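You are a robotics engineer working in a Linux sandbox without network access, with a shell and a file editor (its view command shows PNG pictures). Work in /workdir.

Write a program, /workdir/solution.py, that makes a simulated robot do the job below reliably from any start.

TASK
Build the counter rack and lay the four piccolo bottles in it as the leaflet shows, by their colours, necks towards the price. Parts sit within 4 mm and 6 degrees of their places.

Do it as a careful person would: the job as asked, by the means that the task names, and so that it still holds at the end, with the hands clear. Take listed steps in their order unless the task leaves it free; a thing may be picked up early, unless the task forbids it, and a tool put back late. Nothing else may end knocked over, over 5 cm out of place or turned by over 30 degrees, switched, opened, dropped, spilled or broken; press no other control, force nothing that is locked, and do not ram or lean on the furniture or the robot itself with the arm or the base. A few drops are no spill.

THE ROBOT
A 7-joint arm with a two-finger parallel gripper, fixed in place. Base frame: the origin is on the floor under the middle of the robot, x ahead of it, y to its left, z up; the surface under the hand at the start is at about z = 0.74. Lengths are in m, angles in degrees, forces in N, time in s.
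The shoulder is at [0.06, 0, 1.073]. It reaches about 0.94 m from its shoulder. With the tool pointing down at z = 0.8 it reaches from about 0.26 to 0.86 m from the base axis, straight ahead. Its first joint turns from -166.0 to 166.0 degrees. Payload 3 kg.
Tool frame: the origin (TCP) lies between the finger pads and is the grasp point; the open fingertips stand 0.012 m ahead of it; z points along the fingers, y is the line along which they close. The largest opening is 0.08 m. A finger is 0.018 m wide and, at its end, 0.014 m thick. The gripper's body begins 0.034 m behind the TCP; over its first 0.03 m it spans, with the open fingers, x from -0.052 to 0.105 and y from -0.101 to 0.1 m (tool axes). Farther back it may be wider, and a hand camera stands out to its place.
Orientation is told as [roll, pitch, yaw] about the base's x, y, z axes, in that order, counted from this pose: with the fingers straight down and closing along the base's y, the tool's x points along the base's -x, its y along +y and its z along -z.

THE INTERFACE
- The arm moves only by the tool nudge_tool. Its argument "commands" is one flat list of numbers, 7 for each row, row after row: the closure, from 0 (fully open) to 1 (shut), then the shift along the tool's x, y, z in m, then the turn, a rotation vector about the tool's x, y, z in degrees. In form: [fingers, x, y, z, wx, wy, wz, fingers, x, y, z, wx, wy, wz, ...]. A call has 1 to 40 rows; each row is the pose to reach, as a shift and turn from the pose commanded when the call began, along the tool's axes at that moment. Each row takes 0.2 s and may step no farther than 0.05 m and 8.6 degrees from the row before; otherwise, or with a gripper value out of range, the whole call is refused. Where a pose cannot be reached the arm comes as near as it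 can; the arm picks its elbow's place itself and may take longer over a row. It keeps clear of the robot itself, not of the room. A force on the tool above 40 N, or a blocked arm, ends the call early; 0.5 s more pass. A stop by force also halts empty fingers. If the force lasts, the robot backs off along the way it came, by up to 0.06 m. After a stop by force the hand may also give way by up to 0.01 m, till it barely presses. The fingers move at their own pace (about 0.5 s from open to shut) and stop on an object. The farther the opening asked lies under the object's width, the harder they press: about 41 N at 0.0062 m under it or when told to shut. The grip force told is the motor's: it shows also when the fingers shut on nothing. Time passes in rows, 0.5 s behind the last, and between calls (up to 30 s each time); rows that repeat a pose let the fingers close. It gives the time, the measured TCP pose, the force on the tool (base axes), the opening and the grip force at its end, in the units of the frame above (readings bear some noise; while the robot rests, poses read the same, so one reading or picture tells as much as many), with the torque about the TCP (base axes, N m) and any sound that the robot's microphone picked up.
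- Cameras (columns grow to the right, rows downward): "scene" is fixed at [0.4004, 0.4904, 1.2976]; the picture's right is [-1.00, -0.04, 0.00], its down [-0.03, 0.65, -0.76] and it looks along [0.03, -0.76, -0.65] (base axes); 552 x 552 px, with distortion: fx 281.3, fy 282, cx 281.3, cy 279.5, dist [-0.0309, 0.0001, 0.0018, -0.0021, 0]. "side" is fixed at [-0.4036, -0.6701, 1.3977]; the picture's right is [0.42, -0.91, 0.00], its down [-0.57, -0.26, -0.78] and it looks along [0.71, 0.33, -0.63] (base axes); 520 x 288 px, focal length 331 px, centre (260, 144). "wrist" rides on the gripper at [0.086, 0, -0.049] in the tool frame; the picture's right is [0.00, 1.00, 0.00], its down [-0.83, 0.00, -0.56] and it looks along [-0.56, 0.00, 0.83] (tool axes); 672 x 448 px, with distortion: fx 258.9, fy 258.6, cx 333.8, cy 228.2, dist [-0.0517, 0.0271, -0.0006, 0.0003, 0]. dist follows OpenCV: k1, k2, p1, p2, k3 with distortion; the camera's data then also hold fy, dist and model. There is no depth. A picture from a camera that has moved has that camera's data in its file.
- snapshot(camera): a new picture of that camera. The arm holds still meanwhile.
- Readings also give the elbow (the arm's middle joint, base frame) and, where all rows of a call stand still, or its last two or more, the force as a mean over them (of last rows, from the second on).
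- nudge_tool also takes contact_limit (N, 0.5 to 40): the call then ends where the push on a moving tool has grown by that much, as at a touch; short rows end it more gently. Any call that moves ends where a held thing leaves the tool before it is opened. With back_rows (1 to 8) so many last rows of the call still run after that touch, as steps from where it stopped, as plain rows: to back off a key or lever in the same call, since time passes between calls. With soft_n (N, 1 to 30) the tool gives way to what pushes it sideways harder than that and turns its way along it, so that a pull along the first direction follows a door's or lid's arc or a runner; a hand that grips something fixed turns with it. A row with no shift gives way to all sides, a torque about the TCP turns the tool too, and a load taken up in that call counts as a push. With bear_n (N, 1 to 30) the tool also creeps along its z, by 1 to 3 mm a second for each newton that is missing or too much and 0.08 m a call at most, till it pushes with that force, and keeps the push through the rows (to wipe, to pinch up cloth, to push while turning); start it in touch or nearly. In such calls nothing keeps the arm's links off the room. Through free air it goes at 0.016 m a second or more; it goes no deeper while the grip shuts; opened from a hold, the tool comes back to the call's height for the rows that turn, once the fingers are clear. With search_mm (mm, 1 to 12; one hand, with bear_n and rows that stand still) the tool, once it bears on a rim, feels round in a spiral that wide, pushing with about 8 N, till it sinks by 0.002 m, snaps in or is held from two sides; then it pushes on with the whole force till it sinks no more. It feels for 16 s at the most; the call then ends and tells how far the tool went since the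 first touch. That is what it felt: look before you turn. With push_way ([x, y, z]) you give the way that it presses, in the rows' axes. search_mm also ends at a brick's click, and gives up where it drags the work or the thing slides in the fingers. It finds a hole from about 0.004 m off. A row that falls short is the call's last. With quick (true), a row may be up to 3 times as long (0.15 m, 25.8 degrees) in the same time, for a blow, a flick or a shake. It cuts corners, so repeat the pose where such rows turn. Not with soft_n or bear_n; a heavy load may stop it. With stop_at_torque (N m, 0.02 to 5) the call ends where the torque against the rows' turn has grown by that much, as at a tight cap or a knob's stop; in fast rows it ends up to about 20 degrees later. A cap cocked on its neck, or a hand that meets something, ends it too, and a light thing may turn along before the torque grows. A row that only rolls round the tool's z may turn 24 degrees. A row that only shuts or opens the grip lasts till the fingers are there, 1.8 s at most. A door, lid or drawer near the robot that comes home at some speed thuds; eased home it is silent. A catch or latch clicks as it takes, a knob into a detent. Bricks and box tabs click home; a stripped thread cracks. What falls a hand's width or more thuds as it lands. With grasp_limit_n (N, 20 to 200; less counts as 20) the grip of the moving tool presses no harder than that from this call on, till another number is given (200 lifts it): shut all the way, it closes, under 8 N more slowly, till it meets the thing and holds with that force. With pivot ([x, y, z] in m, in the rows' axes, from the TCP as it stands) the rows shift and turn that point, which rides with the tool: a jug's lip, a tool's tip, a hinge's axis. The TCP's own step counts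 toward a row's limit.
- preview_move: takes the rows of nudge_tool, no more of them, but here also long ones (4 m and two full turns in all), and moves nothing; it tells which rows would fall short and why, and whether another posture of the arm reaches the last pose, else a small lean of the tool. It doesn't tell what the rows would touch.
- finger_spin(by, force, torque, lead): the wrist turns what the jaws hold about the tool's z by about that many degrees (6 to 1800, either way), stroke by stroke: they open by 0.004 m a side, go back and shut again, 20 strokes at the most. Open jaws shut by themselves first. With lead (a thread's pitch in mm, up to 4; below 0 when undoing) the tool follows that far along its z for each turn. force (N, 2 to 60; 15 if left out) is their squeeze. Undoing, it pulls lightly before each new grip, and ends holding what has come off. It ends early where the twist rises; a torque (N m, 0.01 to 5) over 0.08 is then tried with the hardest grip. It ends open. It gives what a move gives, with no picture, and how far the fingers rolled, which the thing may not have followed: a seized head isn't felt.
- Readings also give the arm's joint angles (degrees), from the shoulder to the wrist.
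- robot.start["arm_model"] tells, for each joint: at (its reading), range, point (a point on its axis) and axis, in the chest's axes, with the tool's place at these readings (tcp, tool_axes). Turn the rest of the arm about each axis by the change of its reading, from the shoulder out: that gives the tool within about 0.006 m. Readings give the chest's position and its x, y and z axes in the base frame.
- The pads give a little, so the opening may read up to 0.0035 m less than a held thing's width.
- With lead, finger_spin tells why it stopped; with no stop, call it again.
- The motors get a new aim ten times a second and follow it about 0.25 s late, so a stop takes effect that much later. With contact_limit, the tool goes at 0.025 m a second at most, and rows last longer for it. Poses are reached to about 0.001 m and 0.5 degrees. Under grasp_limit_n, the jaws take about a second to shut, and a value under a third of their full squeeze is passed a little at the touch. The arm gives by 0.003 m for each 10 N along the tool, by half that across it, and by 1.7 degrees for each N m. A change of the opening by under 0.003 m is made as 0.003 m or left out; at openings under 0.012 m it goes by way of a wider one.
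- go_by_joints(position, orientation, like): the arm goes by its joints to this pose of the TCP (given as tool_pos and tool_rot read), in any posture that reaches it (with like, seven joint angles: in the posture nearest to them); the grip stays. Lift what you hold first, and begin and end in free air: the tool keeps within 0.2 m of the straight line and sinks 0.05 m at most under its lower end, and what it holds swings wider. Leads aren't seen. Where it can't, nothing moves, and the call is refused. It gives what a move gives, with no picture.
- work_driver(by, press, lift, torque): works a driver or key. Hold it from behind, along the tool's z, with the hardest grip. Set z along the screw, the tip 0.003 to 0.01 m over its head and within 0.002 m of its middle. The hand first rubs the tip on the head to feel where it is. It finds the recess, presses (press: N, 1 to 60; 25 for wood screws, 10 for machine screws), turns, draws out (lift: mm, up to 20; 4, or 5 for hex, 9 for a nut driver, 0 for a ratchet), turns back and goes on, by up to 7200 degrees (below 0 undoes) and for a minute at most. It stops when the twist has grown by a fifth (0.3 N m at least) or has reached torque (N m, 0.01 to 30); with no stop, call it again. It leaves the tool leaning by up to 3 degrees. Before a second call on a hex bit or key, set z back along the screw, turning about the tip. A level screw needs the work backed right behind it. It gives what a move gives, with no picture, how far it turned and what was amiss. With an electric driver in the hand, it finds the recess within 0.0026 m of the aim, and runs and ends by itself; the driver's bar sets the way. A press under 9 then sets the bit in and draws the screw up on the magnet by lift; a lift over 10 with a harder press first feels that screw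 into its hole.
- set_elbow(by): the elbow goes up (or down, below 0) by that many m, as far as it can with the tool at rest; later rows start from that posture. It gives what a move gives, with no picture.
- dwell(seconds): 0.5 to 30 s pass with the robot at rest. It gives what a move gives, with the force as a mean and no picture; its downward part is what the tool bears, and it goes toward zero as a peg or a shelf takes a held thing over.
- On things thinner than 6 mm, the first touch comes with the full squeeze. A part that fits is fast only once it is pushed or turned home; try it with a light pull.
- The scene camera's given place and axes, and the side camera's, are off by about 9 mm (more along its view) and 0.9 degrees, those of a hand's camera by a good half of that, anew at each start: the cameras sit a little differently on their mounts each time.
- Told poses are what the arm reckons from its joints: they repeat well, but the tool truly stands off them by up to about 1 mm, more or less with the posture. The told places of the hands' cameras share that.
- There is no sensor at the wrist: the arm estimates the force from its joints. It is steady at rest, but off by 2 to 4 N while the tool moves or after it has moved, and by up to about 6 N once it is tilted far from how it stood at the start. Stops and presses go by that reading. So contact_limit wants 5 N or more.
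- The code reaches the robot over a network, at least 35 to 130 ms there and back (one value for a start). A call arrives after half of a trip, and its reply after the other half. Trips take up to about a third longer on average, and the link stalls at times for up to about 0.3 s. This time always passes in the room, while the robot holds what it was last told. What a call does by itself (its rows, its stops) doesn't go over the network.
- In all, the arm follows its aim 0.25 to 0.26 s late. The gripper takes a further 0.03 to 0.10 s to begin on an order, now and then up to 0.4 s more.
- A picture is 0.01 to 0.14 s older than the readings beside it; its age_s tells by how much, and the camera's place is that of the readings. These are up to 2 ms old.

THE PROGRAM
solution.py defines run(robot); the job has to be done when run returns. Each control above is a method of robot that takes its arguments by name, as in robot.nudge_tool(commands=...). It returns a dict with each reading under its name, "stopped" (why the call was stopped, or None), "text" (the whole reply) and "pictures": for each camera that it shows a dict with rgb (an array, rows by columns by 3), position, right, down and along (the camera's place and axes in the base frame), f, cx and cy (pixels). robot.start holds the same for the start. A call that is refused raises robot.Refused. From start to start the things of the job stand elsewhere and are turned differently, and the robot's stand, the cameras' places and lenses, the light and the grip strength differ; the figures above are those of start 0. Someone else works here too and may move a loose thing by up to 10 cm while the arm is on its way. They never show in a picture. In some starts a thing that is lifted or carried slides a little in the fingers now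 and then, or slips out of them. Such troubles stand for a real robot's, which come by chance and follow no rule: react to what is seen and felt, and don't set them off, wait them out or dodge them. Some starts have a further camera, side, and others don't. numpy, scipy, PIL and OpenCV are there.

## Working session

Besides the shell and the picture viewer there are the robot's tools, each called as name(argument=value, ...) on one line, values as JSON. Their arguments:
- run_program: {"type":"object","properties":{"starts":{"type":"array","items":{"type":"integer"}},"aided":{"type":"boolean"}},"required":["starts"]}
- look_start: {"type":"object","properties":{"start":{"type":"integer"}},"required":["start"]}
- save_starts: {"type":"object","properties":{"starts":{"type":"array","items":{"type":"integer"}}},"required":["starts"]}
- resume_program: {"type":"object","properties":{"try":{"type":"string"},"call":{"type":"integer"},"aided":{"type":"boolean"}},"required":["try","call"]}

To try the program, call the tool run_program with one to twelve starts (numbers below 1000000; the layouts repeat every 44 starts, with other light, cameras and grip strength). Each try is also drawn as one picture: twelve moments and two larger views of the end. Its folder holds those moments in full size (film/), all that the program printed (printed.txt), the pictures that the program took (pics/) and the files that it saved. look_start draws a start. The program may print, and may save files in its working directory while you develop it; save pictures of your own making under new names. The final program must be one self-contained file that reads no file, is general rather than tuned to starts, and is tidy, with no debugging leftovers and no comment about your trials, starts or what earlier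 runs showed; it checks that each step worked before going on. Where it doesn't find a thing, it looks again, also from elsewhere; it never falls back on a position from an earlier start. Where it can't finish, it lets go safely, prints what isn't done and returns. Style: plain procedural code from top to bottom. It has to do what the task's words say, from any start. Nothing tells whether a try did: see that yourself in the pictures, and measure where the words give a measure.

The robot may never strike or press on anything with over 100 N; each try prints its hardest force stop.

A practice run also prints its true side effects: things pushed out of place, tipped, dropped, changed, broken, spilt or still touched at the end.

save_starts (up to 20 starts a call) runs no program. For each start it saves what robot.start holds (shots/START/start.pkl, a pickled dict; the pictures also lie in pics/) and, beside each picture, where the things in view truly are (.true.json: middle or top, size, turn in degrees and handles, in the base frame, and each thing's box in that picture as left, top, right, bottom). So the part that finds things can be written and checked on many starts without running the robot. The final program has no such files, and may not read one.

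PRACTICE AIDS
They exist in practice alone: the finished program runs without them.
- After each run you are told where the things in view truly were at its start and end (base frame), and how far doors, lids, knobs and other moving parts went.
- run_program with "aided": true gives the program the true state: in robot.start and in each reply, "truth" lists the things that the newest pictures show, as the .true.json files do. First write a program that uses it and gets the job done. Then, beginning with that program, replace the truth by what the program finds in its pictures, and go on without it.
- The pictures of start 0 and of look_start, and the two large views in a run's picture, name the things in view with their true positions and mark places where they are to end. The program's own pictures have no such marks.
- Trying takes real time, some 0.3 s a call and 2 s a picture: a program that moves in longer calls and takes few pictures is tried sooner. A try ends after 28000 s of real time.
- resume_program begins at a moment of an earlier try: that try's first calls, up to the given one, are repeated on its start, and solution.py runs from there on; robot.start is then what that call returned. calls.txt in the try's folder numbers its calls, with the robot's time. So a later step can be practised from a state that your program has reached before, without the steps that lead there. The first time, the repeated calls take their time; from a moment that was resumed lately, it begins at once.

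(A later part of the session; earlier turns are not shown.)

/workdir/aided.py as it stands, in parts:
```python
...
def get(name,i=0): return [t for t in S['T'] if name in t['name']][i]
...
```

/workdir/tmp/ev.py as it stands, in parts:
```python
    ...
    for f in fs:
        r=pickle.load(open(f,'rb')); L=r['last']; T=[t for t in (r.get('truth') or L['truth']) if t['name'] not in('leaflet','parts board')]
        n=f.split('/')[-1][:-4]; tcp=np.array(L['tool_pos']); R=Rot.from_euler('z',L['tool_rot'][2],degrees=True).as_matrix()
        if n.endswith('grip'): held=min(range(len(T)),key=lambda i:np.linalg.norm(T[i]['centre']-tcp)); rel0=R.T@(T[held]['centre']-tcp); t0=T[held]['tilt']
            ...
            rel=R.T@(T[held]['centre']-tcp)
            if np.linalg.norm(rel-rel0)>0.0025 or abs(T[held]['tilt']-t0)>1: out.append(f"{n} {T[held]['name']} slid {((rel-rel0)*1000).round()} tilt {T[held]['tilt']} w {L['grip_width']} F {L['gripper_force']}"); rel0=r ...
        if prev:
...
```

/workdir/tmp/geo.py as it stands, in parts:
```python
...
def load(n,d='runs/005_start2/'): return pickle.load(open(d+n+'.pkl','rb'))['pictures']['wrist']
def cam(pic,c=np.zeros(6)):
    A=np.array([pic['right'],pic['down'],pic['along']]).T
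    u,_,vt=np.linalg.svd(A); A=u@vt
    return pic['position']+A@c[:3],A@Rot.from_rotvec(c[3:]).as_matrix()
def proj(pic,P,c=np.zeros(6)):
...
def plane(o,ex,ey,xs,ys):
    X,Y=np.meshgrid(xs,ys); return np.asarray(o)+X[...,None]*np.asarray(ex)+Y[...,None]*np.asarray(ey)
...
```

```bash
cd /workdir; cat > tmp/show.py <<'E'
import sys,cv2,numpy as np,pickle,glob
out=sys.argv[1]; nc=int(sys.argv[2]); sc=float(sys.argv[3]); ims=[]
for a in sys.argv[4:]:
    f=glob.glob(a+'*.pkl')[0]; im=pickle.load(open(f,'rb'))['pictures']['wrist']['rgb'][:,:,::-1]
    im=cv2.resize(im,None,fx=sc,fy=sc,interpolation=cv2.INTER_AREA if sc<1 else cv2.INTER_CUBIC); cv2.putText(im,f[5:-4],(3,14),0,.45,(0,255,255),1); ims.append(im)
while len(ims)%nc: ims.append(ims[0]*0)
cv2.imwrite(out,np.vstack([np.hstack(ims[i:i+nc]) for i in range(0,len(ims),nc)]))
E
python3 tmp/show.py tmp/a.png 3 0.75 runs/007_start4/003 runs/007_start4/007 runs/007_start4/008 runs/007_start4/023 runs/007_start4/027 runs/007_start4/028 runs/007_start4/063 runs/007_start4/067 runs/007_start4/078 runs/007_start6/076 runs/007_start8/038 runs/007_start4/101
```

```text
(no output)
```

View /workdir/tmp/a.png

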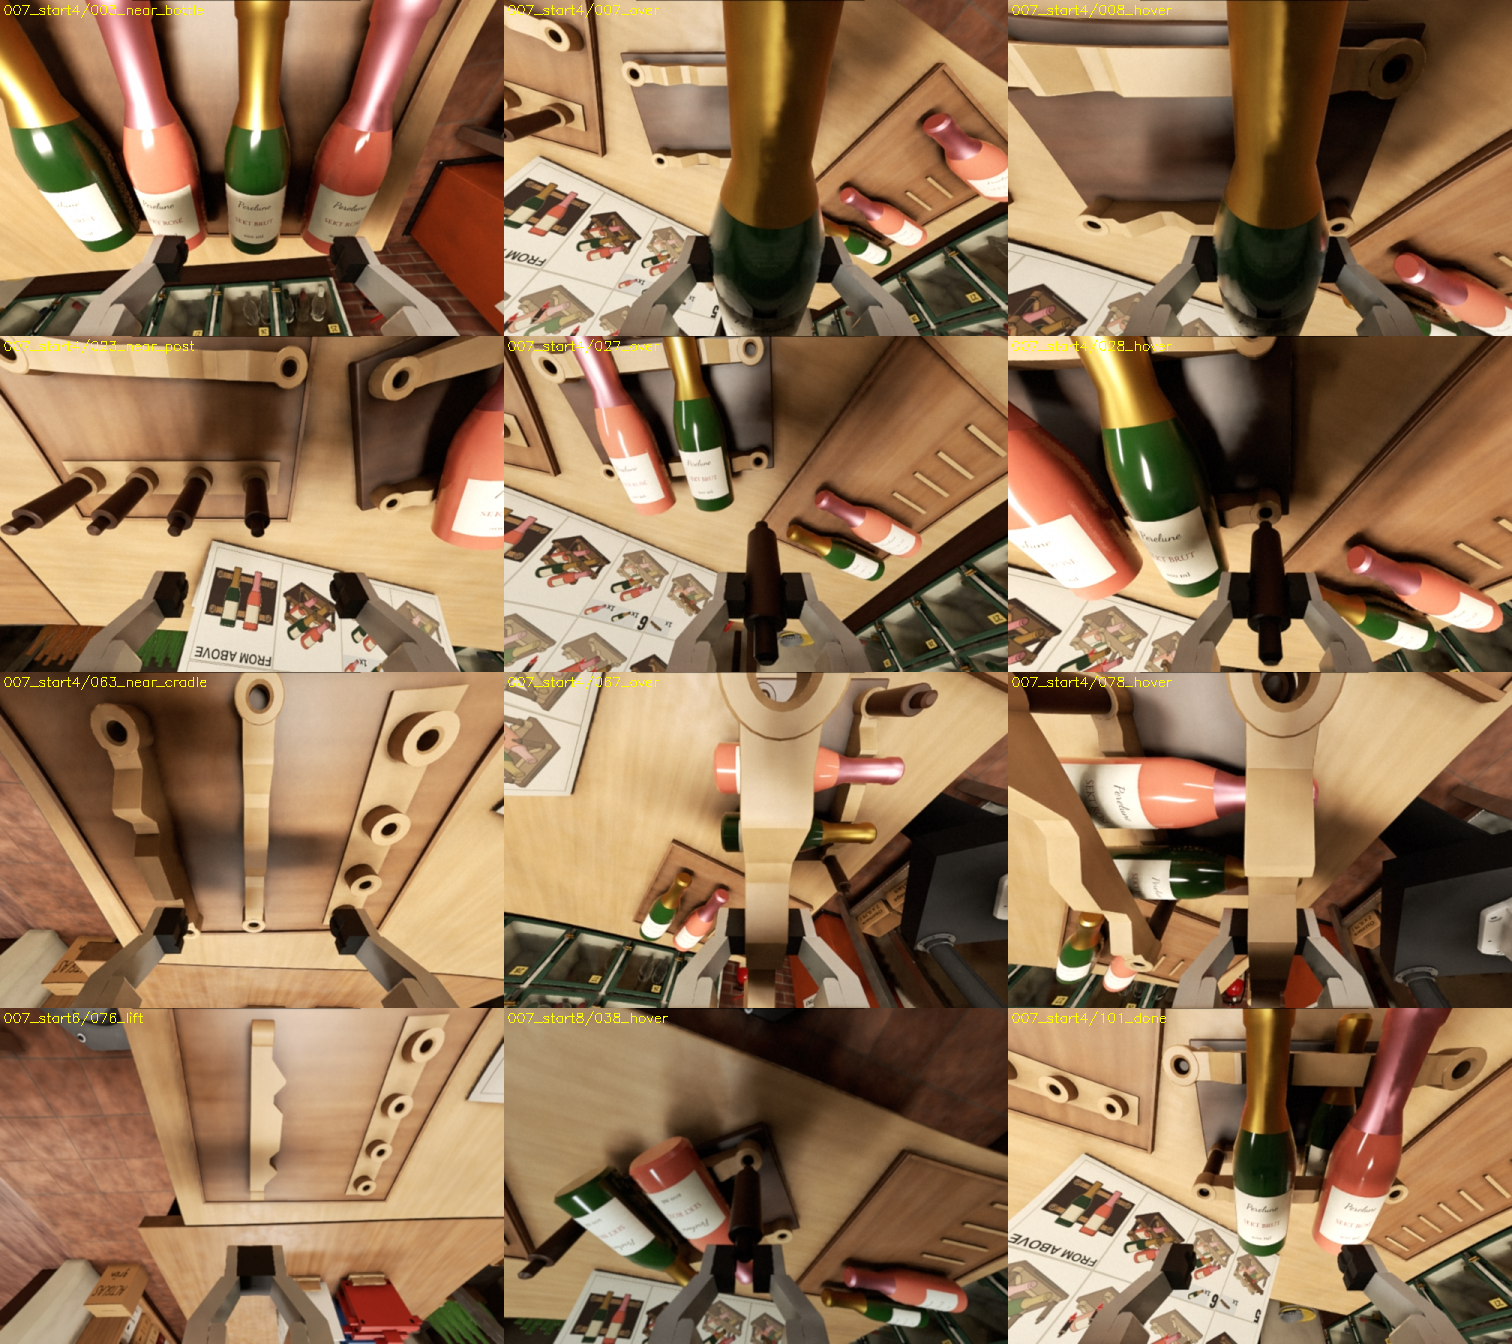

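```bash
mkdir -p /workdir/src; cd /workdir; cat > src/a_models.py <<'E'
"""Builds the counter rack and lays the four piccolo bottles in it, as the leaflet shows.

Every part has a small solid model.  The hand camera is calibrated on the plinth, and the models are fitted to the
edges in its pictures: before each grasp, while a part is held, and after it is let go.
Lengths are in m and angles in degrees; a pose is a 4 x 4 matrix in the base frame.
"""
from types import SimpleNamespace

import cv2
import numpy as np
from scipy.optimize import least_squares
from scipy.spatial.transform import Rotation

TABLE = 0.74
UP = np.array([0.0, 0.0, 1.0])
FINGERS_DOWN = np.diag([-1.0, 1.0, -1.0, 1.0])


# ---------------------------------------------------------------- poses

def make_pose(position=(0, 0, 0), roll=0.0, pitch=0.0, yaw=0.0):
    pose = np.eye(4)
    pose[:3, :3] = Rotation.from_euler("xyz", [roll, pitch, yaw], degrees=True).as_matrix()
    pose[:3, 3] = position
    return pose


def shifted(pose, shift):
    return make_pose(shift) @ pose


def stepped(pose, step):
    """The pose after a small shift and turn (rotation vector) along its own axes."""
    change = make_pose(step[:3])
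    change[:3, :3] = Rotation.from_rotvec(step[3:], degrees=True).as_matrix()
    return pose @ change


def step_between(start, end):
    change = np.linalg.inv(start) @ end
    return np.r_[change[:3, 3], Rotation.from_matrix(change[:3, :3]).as_rotvec(degrees=True)]


def apply(pose, points):
    return np.asarray(points) @ pose[:3, :3].T + pose[:3, 3]


def unit(vectors):
    return vectors / np.maximum(np.linalg.norm(vectors, axis=-1, keepdims=True), 1e-12)


def heading(vector):
    return np.degrees(np.arctan2(vector[1], vector[0]))


def level(angle):
    return np.array([np.cos(np.radians(angle)), np.sin(np.radians(angle)), 0.0])


def wrap(angle):
    return (angle + 180) % 360 - 180


def angle_between(a, b):
    return np.degrees(np.arccos(np.clip(unit(a) @ unit(b), -1, 1)))


# ---------------------------------------------------------------- models of the parts (drawn in mm)

def loft(loops, marked=(), blank=()):
    """The solid through a row of polygons: its faces, and points on its edges with the normals on either side.

    Loops in `marked` are borders between colours; the bands after the loops in `blank` show no clear outline.
    """
    loops = np.array(loops, float) / 1000
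    ahead = np.roll(loops, -1, 1)
    faces = np.stack([loops[:-1], ahead[:-1], ahead[1:], loops[1:]], 2)
    normals = unit(np.cross(faces[:, :, 2] - faces[:, :, 0], faces[:, :, 3] - faces[:, :, 1]))
    edges = []
    for i, k in np.ndindex(normals.shape[:2]):
        sides = [(loops[i, k], loops[i + 1, k], normals[i, k - 1], False, i not in blank)]
        if i > 0:
            sides.append((loops[i, k], ahead[i, k], normals[i - 1, k], i in marked, True))
        for a, b, other, border, clear in sides:
            length = np.linalg.norm(b - a)
            count = max(1, round(length / 0.003))
            crease = border or other @ normals[i, k] < 0.85
            for j in range(count if length > 1e-5 else 0):
                edges.append(np.r_[a + (b - a) * (j + 0.5) / count, (b - a) / count, normals[i, k], other, crease, clear])
    return faces.reshape(-1, 4, 3), np.array(edges)


def turned(profile, at=(0, 0, 0), **marks):
    """A solid of revolution about z, from (height, radius) pairs."""
    angles = np.arange(28) * 2 * np.pi / 28
    return loft([np.c_[r * np.cos(angles), r * np.sin(angles), np.full(28, z)] + at for z, r in profile], **marks)


def bar(profile, width, at=(0, 0, 0)):
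    """A solid along x that stands on z = 0, from (x, height) pairs."""
    profile = [(profile[0][0], 0), *profile, (profile[-1][0], 0)]
    half = width / 2
    return loft([np.add([(x, -half, 0), (x, half, 0), (x, half, z), (x, -half, z)], at) for x, z in profile])


def cradle(profile, at=(0, 0, 0)):
    """A rail with two notches and an eye at each end."""
    eye = [(0, 10), (0, 13), (22, 13), (22, 7.5), (19.8, 5.3), (2.2, 5.3), (0, 7.5), (0, 10)]
    body = bar([(-x, z) for x, z in profile[::-1]] + profile, 18, at)
    return [body] + [turned(eye, np.add(at, (x, 0, 0))) for x in (-100, 100)]


def model(*solids):
    faces, edges = (np.concatenate(part) for part in zip(*solids))
    return SimpleNamespace(faces=faces, points=edges[:, :3], spans=edges[:, 3:6], left=edges[:, 6:9],
                           right=edges[:, 9:12], crease=edges[:, 12] > 0, clear=edges[:, 13] > 0)


LOW_RAIL = [(12, 26), (34.5, 12), (45.5, 12), (68, 26), (72, 26), (81, 21), (91, 21)]
TALL_RAIL = [(23.5, 38), (35, 26), (45, 26), (56.5, 38), (60.5, 38), (80, 21), (91, 21)]
BOTTLE = model(turned([(-98, 0), (-98, 23), (-95, 26), (-77, 26), (-20, 26), (-3, 26), (10, 23.5), (26, 17.5), (39, 13),
                       (78, 13), (80, 14.5), (94, 14.5), (98, 11.5), (98, 0)], marked=[7], blank=[3]))
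MODELS = {
    "plinth": model(bar([(-122, 16), (122, 16)], 154), *cradle(LOW_RAIL, (0, 57, 16)), *cradle(TALL_RAIL, (0, -57, 16))),
    "post": model(turned([(-43, 0), (-43, 3.5), (-41.5, 4.8), (-30, 4.8), (-30, 9), (-29, 10), (29, 10), (30, 9), (30, 4.8),
                          (41.5, 4.8), (43, 3.5), (43, 0)])),
    "low rail": model(*cradle(LOW_RAIL)),
    "tall rail": model(*cradle(TALL_RAIL)),
    "green bottle": BOTTLE,
    "pink bottle": BOTTLE,
}
FINGER = model(loft([[(-x, y0, z), (x, y0, z), (x, y1, z), (-x, y1, z)] for z, x, y0, y1 in
                     [(-50, 0, 10, 38), (-50, 13, 10, 38), (-30, 13, 10, 36), (-10, 11, -1, 17), (13, 10, -1, 14), (13, 0, -1, 14)]]))
E
cat > src/b_vision.py <<'E'


# ---------------------------------------------------------------- pictures

def make_view(picture, hand, opening):
    """A picture of the hand camera, with the pose of the hand and the opening of its fingers."""
    told = make_pose(picture["position"])
    told[:3, :3] = Rotation.from_matrix(np.array([picture["right"], picture["down"], picture["along"]]).T).as_matrix()
    rgb = cv2.GaussianBlur(np.asarray(picture["rgb"], np.float32), (0, 0), 0.6)
    finger = FINGER.faces + [0, opening / 2, 0]
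    return SimpleNamespace(told=told, hand=hand, tone=np.log(rgb + 25),
                           fingers=apply(hand, np.concatenate([finger, finger * [-1, -1, 1]])),
                           focal=np.array([picture["f"], picture.get("fy", picture["f"])]),
                           centre=np.array([picture["cx"], picture["cy"]]),
                           dist=np.array(picture.get("dist", np.zeros(5)), float))


def camera(view):
    return stepped(view.told, state.mount)


def project(view, points, pose=None):
    local = apply(np.linalg.inv(camera(view) if pose is None else pose), points)
    x, y = (np.clip(local[..., i] / np.maximum(local[..., 2], 1e-4), -2, 2) for i in (0, 1))
    k1, k2, p1, p2, k3 = view.dist
    r2 = x * x + y * y
    scale = 1 + r2 * (k1 + r2 * (k2 + r2 * k3))
    bent = [x * scale + 2 * p1 * x * y + p2 * (r2 + 2 * x * x), y * scale + 2 * p2 * x * y + p1 * (r2 + 2 * y * y)]
    return np.stack(bent, -1) * view.focal + view.centre


def on_plane(view, pixels, height):
    """Where the lines of sight through the pixels meet a level plane."""
    flat = cv2.undistortPoints(((pixels - view.centre) / view.focal).reshape(-1, 1, 2), np.eye(3), view.dist)[:, 0]
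    pose = camera(view)
    rays = np.c_[flat, np.ones(len(flat))] @ pose[:3, :3].T
    return pose[:3, 3] + rays * ((height - pose[2, 3]) / np.minimum(rays[:, 2], -1e-3))[:, None]


def in_picture(view, pixels):
    rows, columns = view.tone.shape[:2]
    return np.all((pixels > 4) & (pixels < [columns - 5, rows - 16]), -1)


def sample(image, pixels):
    flat = pixels.reshape(-1, 2).astype(np.float32)
    padded = np.resize(flat, (-(-len(flat) // 1024), 1024, 2))
    values = cv2.remap(image, padded, None, cv2.INTER_LINEAR, borderMode=cv2.BORDER_REPLICATE)
    return values.reshape(-1, *image.shape[2:])[:len(flat)].reshape(pixels.shape[:-1] + image.shape[2:])


def hidden(eye, points, faces):
    """Which of the points lie behind one of the faces."""
    corners = faces - eye
    normals = np.cross(corners[:, 2] - corners[:, 0], corners[:, 3] - corners[:, 1])
    offsets = np.sum(normals * corners[:, 0], 1)
    corners, normals, offsets = corners[offsets < 0], normals[offsets < 0], offsets[offsets < 0]
    rays = unit(points - eye)
    covered = np.ones((len(points), len(corners)), bool)
    for k in range(4):
        covered &= rays @ np.cross(corners[:, k], corners[:, k - 1]).T >= -1e-12
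    ray, face = np.nonzero(covered)
    depth = offsets[face] / np.minimum(np.sum(rays[ray] * normals[face], 1), -1e-15)
    return np.isin(np.arange(len(points)), ray[depth < np.linalg.norm(points - eye, axis=1)[ray] - 0.002])


def faces_of(things):
    return [apply(thing.pose, MODELS[thing.kind].faces) for thing in things]


def outline(view, kind, pose, screens):
    """The edge points of a part that show in the picture, in its own frame, with their image normals and weights."""
    shape = MODELS[kind]
    eye = camera(view)[:3, 3]
    sight = apply(np.linalg.inv(pose), eye) - shape.points
    left, right = np.sum(shape.left * sight, 1) > 0, np.sum(shape.right * sight, 1) > 0
    shown = np.flatnonzero(shape.clear & ((left != right) | (left & right & shape.crease)))
    points = apply(pose, shape.points[shown])
    pixels = project(view, points)
    spans = project(view, apply(pose, shape.points[shown] + shape.spans[shown])) - pixels
    keep = in_picture(view, pixels)
    keep[keep] = ~hidden(eye, points[keep], np.concatenate([apply(pose, shape.faces), view.fingers, *screens]))
    weights = np.minimum(np.linalg.norm(spans[keep], axis=1) / 4, 1.5)
    return shape.points[shown[keep]], unit(spans[keep]) @ [[0, 1], [-1, 0]], weights


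def edge_strength(view, pixels, normals, offsets):
    """How clear an edge crosses each normal at each offset, from 0 to 1."""
    along = normals @ [[0, 1], [-1, 0]]
    line = pixels[:, None] + offsets[:, None] * normals[:, None]
    strip = np.stack([sample(view.tone, line + side * along[:, None]) for side in (-1.0, 0.0, 1.0)])
    across = np.linalg.norm(np.gradient(strip.mean(0), offsets, axis=1), axis=-1)
    lengthwise = np.linalg.norm(strip[2] - strip[0], axis=-1) / 2
    return across, across / (across + 0.03 + 1.5 * lengthwise)


def measure_edges(view, points, normals, pose, reach):
    """Pixels, their motion along the normals per unit of pose change, and the edges found along the normals."""
    pixels = project(view, apply(pose, points))
    nudges = np.diag([1e-4] * 3 + [0.05] * 3)
    motion = [np.sum((project(view, apply(stepped(pose, n), points)) - pixels) * normals, 1) / n.sum() for n in nudges]
    offsets = np.arange(-reach, reach + 0.1, 0.5)
    slope, strength = edge_strength(view, pixels, normals, offsets)
    before, middle, after = slope[:, :-2], slope[:, 1:-1], slope[:, 2:]
    places = offsets[1:-1] + 0.25 * (before - after) / np.minimum(before - 2 * middle + after, -1e-9)
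    peaks = np.where((middle > before) & (middle >= after), strength[:, 1:-1], 0)
    return pixels, np.array(motion).T, places, peaks


def fit(view, kind, pose, doubt, screens=(), search=True):
    """Fits a part to the edges near a pose.  `doubt` is that pose's spread along and about the part's own axes.

    Returns the better pose, the share of its outline that the picture bears out, and the edges that were matched.
    """
    start, doubt = pose, np.asarray(doubt, float)
    result = SimpleNamespace(kind=kind, pose=pose, support=0.0, amount=0.0)
    for reach, widths in [(16, (2.0, 1.4)), (8, (1.4, 1.0)), (4, (1.0, 0.7)), (4, (0.7, 0.6))][0 if search else 1:]:
        points, normals, weights = outline(view, kind, pose, screens)
        if weights.sum() < 8:
            return result
        pixels, motion, places, peaks = measure_edges(view, points, normals, pose, reach)
        taken, step = step_between(start, pose), np.zeros(6)
        if search and reach > 4:
            trials = TRIALS * doubt * reach / 16
            blur = np.exp(-0.5 * (np.arange(-6, 7) * 0.5 / (reach / 12)) ** 2)
            padded = np.pad(peaks, ((0, 0), (7, 7)))
            spread = np.max([b * padded[:, i:i + peaks.shape[1] + 2] for i, b in enumerate(blur)], 0)
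            cells = np.clip(np.rint((trials @ motion.T + reach) * 2).astype(int), 0, spread.shape[1] - 1)
            merit = spread[np.arange(len(points)), cells] ** 2 @ weights / weights.sum()
            step = trials[np.argmax(merit - 0.003 * np.sum(((taken + trials) / doubt) ** 2, 1))]
        for width in np.repeat(widths, 3):
            misses = places - (motion @ step)[:, None]
            best = np.arange(len(points)), np.argmax(peaks ** 2 * np.exp(-0.5 * (misses / (1.5 * width)) ** 2), 1)
            trust = weights * peaks[best] ** 2 / (1 + (misses[best] / width) ** 2) ** 2
            normal = motion.T * trust @ motion + np.diag(doubt ** -2.0)
            step = step + np.linalg.solve(normal, motion.T @ (trust * misses[best]) - (taken + step) / doubt ** 2)
        pose = stepped(pose, step)
    misses = places[best] - motion @ step
    agreed = np.clip(peaks[best] / 0.55, 0, 1) ** 2 * np.exp(-0.5 * (misses / 0.8) ** 2)
    result.pose, result.support, result.amount = pose, agreed @ weights / weights.sum(), agreed @ weights
    result.matches = points, pixels + normals * places[best][:, None], normals, trust
    return result


TRIALS = np.r_[np.zeros((1, 6)), np.random.default_rng(0).normal(size=(1500, 6))]
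state = SimpleNamespace(mount=np.zeros(6))


def calibrate(views, fits):
    """Finds how the camera sits on its mount from fits of the plinth in several views; returns the plinth's pose."""
    guess = make_pose([*fits[0].pose[:2, 3], TABLE], yaw=heading(fits[0].pose[:, 0]))
    doubt = np.array([0.02, 0.02, 0.001, 0.15, 0.15, 5, 0.008, 0.008, 0.012, 1, 1, 1])

    def misses(scaled):
        values = scaled * doubt
        rows = [scaled]
        for view, found in zip(views, fits):
            points, pixels, normals, trust = found.matches
            seen = project(view, apply(stepped(guess, values[:6]), points), stepped(view.told, values[6:]))
            rows.append(np.sum((seen - pixels) * normals, 1) * np.sqrt(trust / 4))
        return np.concatenate(rows)

    values = least_squares(misses, np.zeros(12)).x * doubt
    state.mount = values[6:]
    return stepped(guess, values[:6])
E
cat > tmp/h.py <<'E'
import sys,glob,pickle,time,types,os
import numpy as np,cv2
S=types.ModuleType('S')
exec(compile(''.join(open(f).read() for f in sorted(glob.glob('/workdir/src/[a-y]_*.py'))),'S','exec'),S.__dict__)
globals().update({k:v for k,v in S.__dict__.items() if not k.startswith('__')})
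def hand_from(pic):
    A=np.array([pic['right'],pic['down'],pic['along']]).T; B=np.array([[0,1,0],[-.8269,0,-.5623],[-.5623,0,.8269]]).T
    H=np.eye(4); H[:3,:3]=Rotation.from_matrix(A@B.T).as_matrix(); H[:3,3]=pic['position']-H[:3,:3]@[.0849,0.0006,-.0492]; return H
def ld(f):
    r=pickle.load(open(glob.glob(f+'*.pkl' if not f.endswith('.pkl') else f)[0],'rb')); pic=r['pictures']['wrist']; L=r.get('last')
    H=make_pose(L['tool_pos'],*L['tool_rot'])@FINGERS_DOWN if L else hand_from(pic)
    v=make_view(pic,H,L['grip_width'] if L else .08); v.rgb=pic['rgb']; v.name=f
    v.truth=[t for t in (r.get('truth') or (L or {}).get('truth') or []) if t['name'] not in('leaflet','parts board')]
    return v
def true_things(v):
    out=[]; b=iter(['green','pink','pink','green'])
    for t in v.truth:
        c=np.array(t['centre']); n=t['name']
        if 'plinth' in n: k,p='plinth',make_pose(c-[0,0,.027],yaw=t['yaw'])
        elif 'post' in n: k,p='post',make_pose(c)
        elif 'rail' in n: k=n.replace('cradle ',''); p=make_pose(c-[0,0,t['size'][2]/2],yaw=t['yaw'])
        else: k,p=next(b)+' bottle',make_pose(c,pitch=90,yaw=t['yaw']-90)
        out.append(SimpleNamespace(kind=k,pose=p,tilt=t['tilt']))
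    return out
def draw(v,things,sc=2,screens=(),im=None):
    if im is None: im=cv2.resize(v.rgb[:,:,::-1],None,fx=sc,fy=sc,interpolation=cv2.INTER_CUBIC)
    for t in things:
        p,n,w=outline(v,t.kind,t.pose,list(screens)+faces_of([o for o in things if o is not t]))
        for q in project(v,apply(t.pose,p)): cv2.circle(im,tuple(int(x) for x in np.rint(((q+.5)*sc-.5)*8)),5,(255,255,0),-1,cv2.LINE_AA,3)
    return im
np.set_printoptions(suppress=True,linewidth=200,precision=3)
E
cat > tmp/t1.py <<'E'
from h import *
vs=[ld(f'runs/005_start2/p{i}.pkl') for i in range(11)]
x=np.load('tmp/ba.npy'); state.mount=np.r_[x[6:9],np.degrees(x[9:])]
P=make_pose([x[0],x[1],.74],yaw=np.degrees(x[2]))
for it in range(2):
    t=time.time(); fs=[fit(v,'plinth',P,[.003,.003,.003,1,1,1]) for v in vs]; print(time.time()-t)
    for f in fs: print(round(f.support,2),round(f.amount),step_between(P,f.pose)*[1e3,1e3,1e3,1,1,1]) if it else 0
    P=calibrate(vs,fs); print(P[:3,3],heading(P[:,0]),state.mount*[1e3,1e3,1e3,1,1,1])
np.save('tmp/mount2.npy',state.mount)
cv2.imwrite('tmp/a.png',np.vstack([draw(vs[i],[fs[i]],3)[250:1000,300:1800] for i in (1,9)]))
E
python3 tmp/t1.py
```

```text
0.8375461101531982
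[0.433 0.427 0.74 ] 121.62106742757554 [  3.307  -1.262 -10.236  -0.418  -0.036  -0.068]
0.8564350605010986
0.74 545 [ 0.164 -0.189 -0.396 -0.472  0.154 -0.045]
0.71 593 [ 0.219  0.122 -0.135 -0.343 -0.06  -0.01 ]
0.66 558 [ 0.267 -1.302 -0.979 -0.404 -0.069 -0.073]
0.74 620 [-0.133 -0.122 -0.329 -0.411  0.04   0.029]
0.72 600 [-0.095 -0.111 -0.373 -0.348  0.213 -0.043]
0.65 499 [-0.183 -0.052 -0.053  0.132  0.004 -0.019]
0.7 589 [ 0.212 -0.404 -0.513 -0.432  0.054 -0.057]
0.74 594 [ 0.024 -0.205 -0.204 -0.287 -0.162 -0.01 ]
0.74 595 [ 0.338  0.169  0.452  0.149 -0.259 -0.067]
0.64 609 [-0.301 -1.188 -0.609 -0.318 -0.151  0.161]
0.68 496 [-0.455  0.461  0.347  0.468  0.246 -0.098]
[0.433 0.427 0.74 ] 121.61861667569453 [  3.294  -1.238 -10.237  -0.414  -0.033  -0.067]
```

View /workdir/tmp/a.png

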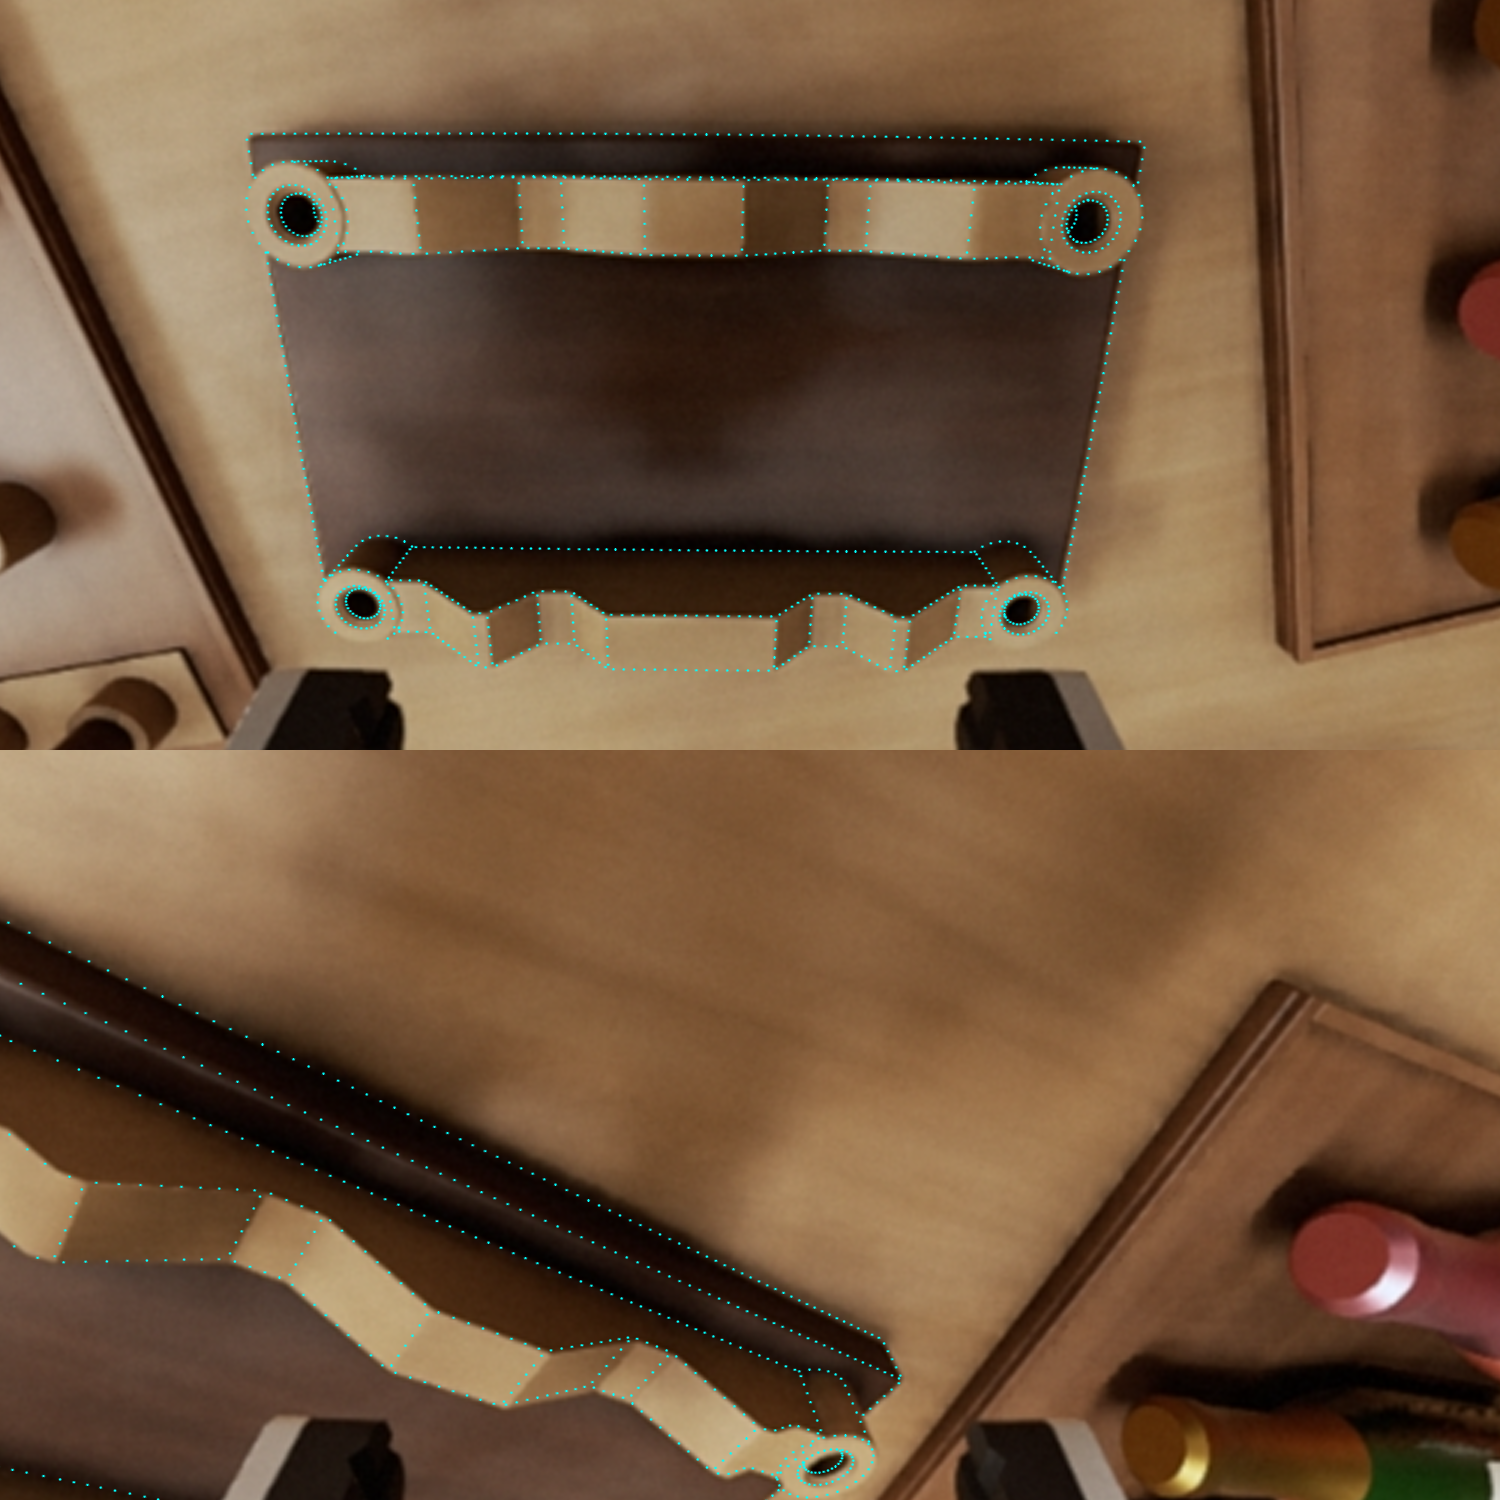

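```bash
cd /workdir && ls -la . src tmp runs && cat src/a_models.py
```

```text
.:
total 52
drwxr-xr-x  8 agent agent 4096 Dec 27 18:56 .
drwxr-xr-x 22 root  root  4096 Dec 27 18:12 ..
-rw-r--r--  1 agent agent 5331 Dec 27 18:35 aided.py
-rw-r--r--  1 agent agent 1632 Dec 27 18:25 lib0.py
drwxr-xr-x  2 agent agent 4096 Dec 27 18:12 pics
drwxr-xr-x 14 agent agent 4096 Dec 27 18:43 runs
drwxr-xr-x 34 agent agent 4096 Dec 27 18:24 shots
-rw-r--r--  1 agent agent 5331 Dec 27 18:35 solution.py
drwxr-xr-x  2 agent agent 4096 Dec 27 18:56 src
drwxr-xr-x  3 agent agent 4096 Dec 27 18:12 start0
drwxr-xr-x  2 agent agent 4096 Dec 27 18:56 tmp

runs:
total 56
drwxr-xr-x 14 agent agent 4096 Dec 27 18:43 .
drwxr-xr-x  8 agent agent 4096 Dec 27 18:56 ..
drwxr-xr-x  3 agent agent 4096 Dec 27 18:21 002_start1
drwxr-xr-x  4 agent agent 4096 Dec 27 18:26 004_start2
drwxr-xr-x  4 agent agent 4096 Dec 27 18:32 005_start2
drwxr-xr-x  4 agent agent 4096 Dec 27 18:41 006_start2
drwxr-xr-x  4 agent agent 4096 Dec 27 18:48 007_start0
drwxr-xr-x  4 agent agent 4096 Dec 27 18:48 007_start1
drwxr-xr-x  4 agent agent 4096 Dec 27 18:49 007_start3
drwxr-xr-x  4 agent agent 4096 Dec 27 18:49 007_start4
drwxr-xr-x  4 agent agent 4096 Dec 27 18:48 007_start5
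drwxr-xr-x  4 agent agent 4096 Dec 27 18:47 007_start6
drwxr-xr-x  4 agent agent 4096 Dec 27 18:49 007_start7
drwxr-xr-x  4 agent agent 4096 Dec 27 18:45 007_start8

src:
total 28
drwxr-xr-x 2 agent agent 4096 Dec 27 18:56 .
drwxr-xr-x 8 agent agent 4096 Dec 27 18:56 ..
-rw-r--r-- 1 agent agent 5545 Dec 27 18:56 a_models.py
-rw-r--r-- 1 agent agent 8813 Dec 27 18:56 b_vision.py

tmp:
total 18488
drwxr-xr-x 2 agent agent    4096 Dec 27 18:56 .
drwxr-xr-x 8 agent agent    4096 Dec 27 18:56 ..
-rw-r--r-- 1 agent agent 1907885 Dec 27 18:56 a.png
-rw-r--r-- 1 agent agent 4591712 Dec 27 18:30 b.png
-rw-r--r-- 1 agent agent     224 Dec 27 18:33 ba.npy
-rw-r--r-- 1 agent agent    1724 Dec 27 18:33 ba.py
-rw-r--r-- 1 agent agent    1382 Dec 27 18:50 ev.py
-rw-r--r-- 1 agent agent    1555 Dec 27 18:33 geo.py
-rw-r--r-- 1 agent agent    1985 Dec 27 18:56 h.py
-rw-r--r-- 1 agent agent    1598 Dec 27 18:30 leafs.py
-rw-r--r-- 1 agent agent 3058173 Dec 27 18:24 m0.png
-rw-r--r-- 1 agent agent     685 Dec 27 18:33 m1.py
-rw-r--r-- 1 agent agent 3042015 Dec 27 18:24 m12.png
-rw-r--r-- 1 agent agent 3123494 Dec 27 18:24 m18.png
-rw-r--r-- 1 agent agent    1108 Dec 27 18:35 m2.py
-rw-r--r-- 1 agent agent     764 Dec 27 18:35 m3.py
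-rw-r--r-- 1 agent agent 3131264 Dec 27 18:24 m6.png
-rw-r--r-- 1 agent agent     954 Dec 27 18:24 mont.py
-rw-r--r-- 1 agent agent     176 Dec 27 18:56 mount2.npy
-rw-r--r-- 1 agent agent     516 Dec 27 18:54 show.py
-rw-r--r-- 1 agent agent     644 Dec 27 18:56 t1.py
-rw-r--r-- 1 agent agent     393 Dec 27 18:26 tile.py
"""Builds the counter rack and lays the four piccolo bottles in it, as the leaflet shows.

Every part has a small solid model.  The hand camera is calibrated on the plinth, and the models are fitted to the
edges in its pictures: before each grasp, while a part is held, and after it is let go.
Lengths are in m and angles in degrees; a pose is a 4 x 4 matrix in the base frame.
"""
from types import SimpleNamespace

import cv2
import numpy as np
from scipy.optimize import least_squares
from scipy.spatial.transform import Rotation

TABLE = 0.74
UP = np.array([0.0, 0.0, 1.0])
FINGERS_DOWN = np.diag([-1.0, 1.0, -1.0, 1.0])


# ---------------------------------------------------------------- poses

def make_pose(position=(0, 0, 0), roll=0.0, pitch=0.0, yaw=0.0):
    pose = np.eye(4)
    pose[:3, :3] = Rotation.from_euler("xyz", [roll, pitch, yaw], degrees=True).as_matrix()
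    pose[:3, 3] = position
    return pose


def shifted(pose, shift):
    return make_pose(shift) @ pose


def stepped(pose, step):
    """The pose after a small shift and turn (rotation vector) along its own axes."""
    change = make_pose(step[:3])
    change[:3, :3] = Rotation.from_rotvec(step[3:], degrees=True).as_matrix()
    return pose @ change


def step_between(start, end):
    change = np.linalg.inv(start) @ end
    return np.r_[change[:3, 3], Rotation.from_matrix(change[:3, :3]).as_rotvec(degrees=True)]


def apply(pose, points):
    return np.asarray(points) @ pose[:3, :3].T + pose[:3, 3]


def unit(vectors):
    return vectors / np.maximum(np.linalg.norm(vectors, axis=-1, keepdims=True), 1e-12)


def heading(vector):
    return np.degrees(np.arctan2(vector[1], vector[0]))


def level(angle):
    return np.array([np.cos(np.radians(angle)), np.sin(np.radians(angle)), 0.0])


def wrap(angle):
    return (angle + 180) % 360 - 180


def angle_between(a, b):
    return np.degrees(np.arccos(np.clip(unit(a) @ unit(b), -1, 1)))


# ---------------------------------------------------------------- models of the parts (drawn in mm)

def loft(loops, marked=(), blank=()):
    """The solid through a row of polygons: its faces, and points on its edges with the normals on either side.

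    Loops in `marked` are borders between colours; the bands after the loops in `blank` show no clear outline.
    """
    loops = np.array(loops, float) / 1000
    ahead = np.roll(loops, -1, 1)
    faces = np.stack([loops[:-1], ahead[:-1], ahead[1:], loops[1:]], 2)
    normals = unit(np.cross(faces[:, :, 2] - faces[:, :, 0], faces[:, :, 3] - faces[:, :, 1]))
    edges = []
    for i, k in np.ndindex(normals.shape[:2]):
        sides = [(loops[i, k], loops[i + 1, k], normals[i, k - 1], False, i not in blank)]
        if i > 0:
            sides.append((loops[i, k], ahead[i, k], normals[i - 1, k], i in marked, True))
        for a, b, other, border, clear in sides:
            length = np.linalg.norm(b - a)
            count = max(1, round(length / 0.003))
            crease = border or other @ normals[i, k] < 0.85
            for j in range(count if length > 1e-5 else 0):
                edges.append(np.r_[a + (b - a) * (j + 0.5) / count, (b - a) / count, normals[i, k], other, crease, clear])
    return faces.reshape(-1, 4, 3), np.array(edges)


def turned(profile, at=(0, 0, 0), **marks):
    """A solid of revolution about z, from (height, radius) pairs."""
    angles = np.arange(28) * 2 * np.pi / 28
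    return loft([np.c_[r * np.cos(angles), r * np.sin(angles), np.full(28, z)] + at for z, r in profile], **marks)


def bar(profile, width, at=(0, 0, 0)):
    """A solid along x that stands on z = 0, from (x, height) pairs."""
    profile = [(profile[0][0], 0), *profile, (profile[-1][0], 0)]
    half = width / 2
    return loft([np.add([(x, -half, 0), (x, half, 0), (x, half, z), (x, -half, z)], at) for x, z in profile])


def cradle(profile, at=(0, 0, 0)):
    """A rail with two notches and an eye at each end."""
    eye = [(0, 10), (0, 13), (22, 13), (22, 7.5), (19.8, 5.3), (2.2, 5.3), (0, 7.5), (0, 10)]
    body = bar([(-x, z) for x, z in profile[::-1]] + profile, 18, at)
    return [body] + [turned(eye, np.add(at, (x, 0, 0))) for x in (-100, 100)]


def model(*solids):
    faces, edges = (np.concatenate(part) for part in zip(*solids))
    return SimpleNamespace(faces=faces, points=edges[:, :3], spans=edges[:, 3:6], left=edges[:, 6:9],
                           right=edges[:, 9:12], crease=edges[:, 12] > 0, clear=edges[:, 13] > 0)


LOW_RAIL = [(12, 26), (34.5, 12), (45.5, 12), (68, 26), (72, 26), (81, 21), (91, 21)]
TALL_RAIL = [(23.5, 38), (35, 26), (45, 26), (56.5, 38), (60.5, 38), (80, 21), (91, 21)]
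BOTTLE = model(turned([(-98, 0), (-98, 23), (-95, 26), (-77, 26), (-20, 26), (-3, 26), (10, 23.5), (26, 17.5), (39, 13),
                       (78, 13), (80, 14.5), (94, 14.5), (98, 11.5), (98, 0)], marked=[7], blank=[3]))
MODELS = {
    "plinth": model(bar([(-122, 16), (122, 16)], 154), *cradle(LOW_RAIL, (0, 57, 16)), *cradle(TALL_RAIL, (0, -57, 16))),
    "post": model(turned([(-43, 0), (-43, 3.5), (-41.5, 4.8), (-30, 4.8), (-30, 9), (-29, 10), (29, 10), (30, 9), (30, 4.8),
                          (41.5, 4.8), (43, 3.5), (43, 0)])),
    "low rail": model(*cradle(LOW_RAIL)),
    "tall rail": model(*cradle(TALL_RAIL)),
    "green bottle": BOTTLE,
    "pink bottle": BOTTLE,
}
FINGER = model(loft([[(-x, y0, z), (x, y0, z), (x, y1, z), (-x, y1, z)] for z, x, y0, y1 in
                     [(-50, 0, 10, 38), (-50, 13, 10, 38), (-30, 13, 10, 36), (-10, 11, -1, 17), (13, 10, -1, 14), (13, 0, -1, 14)]]))
```

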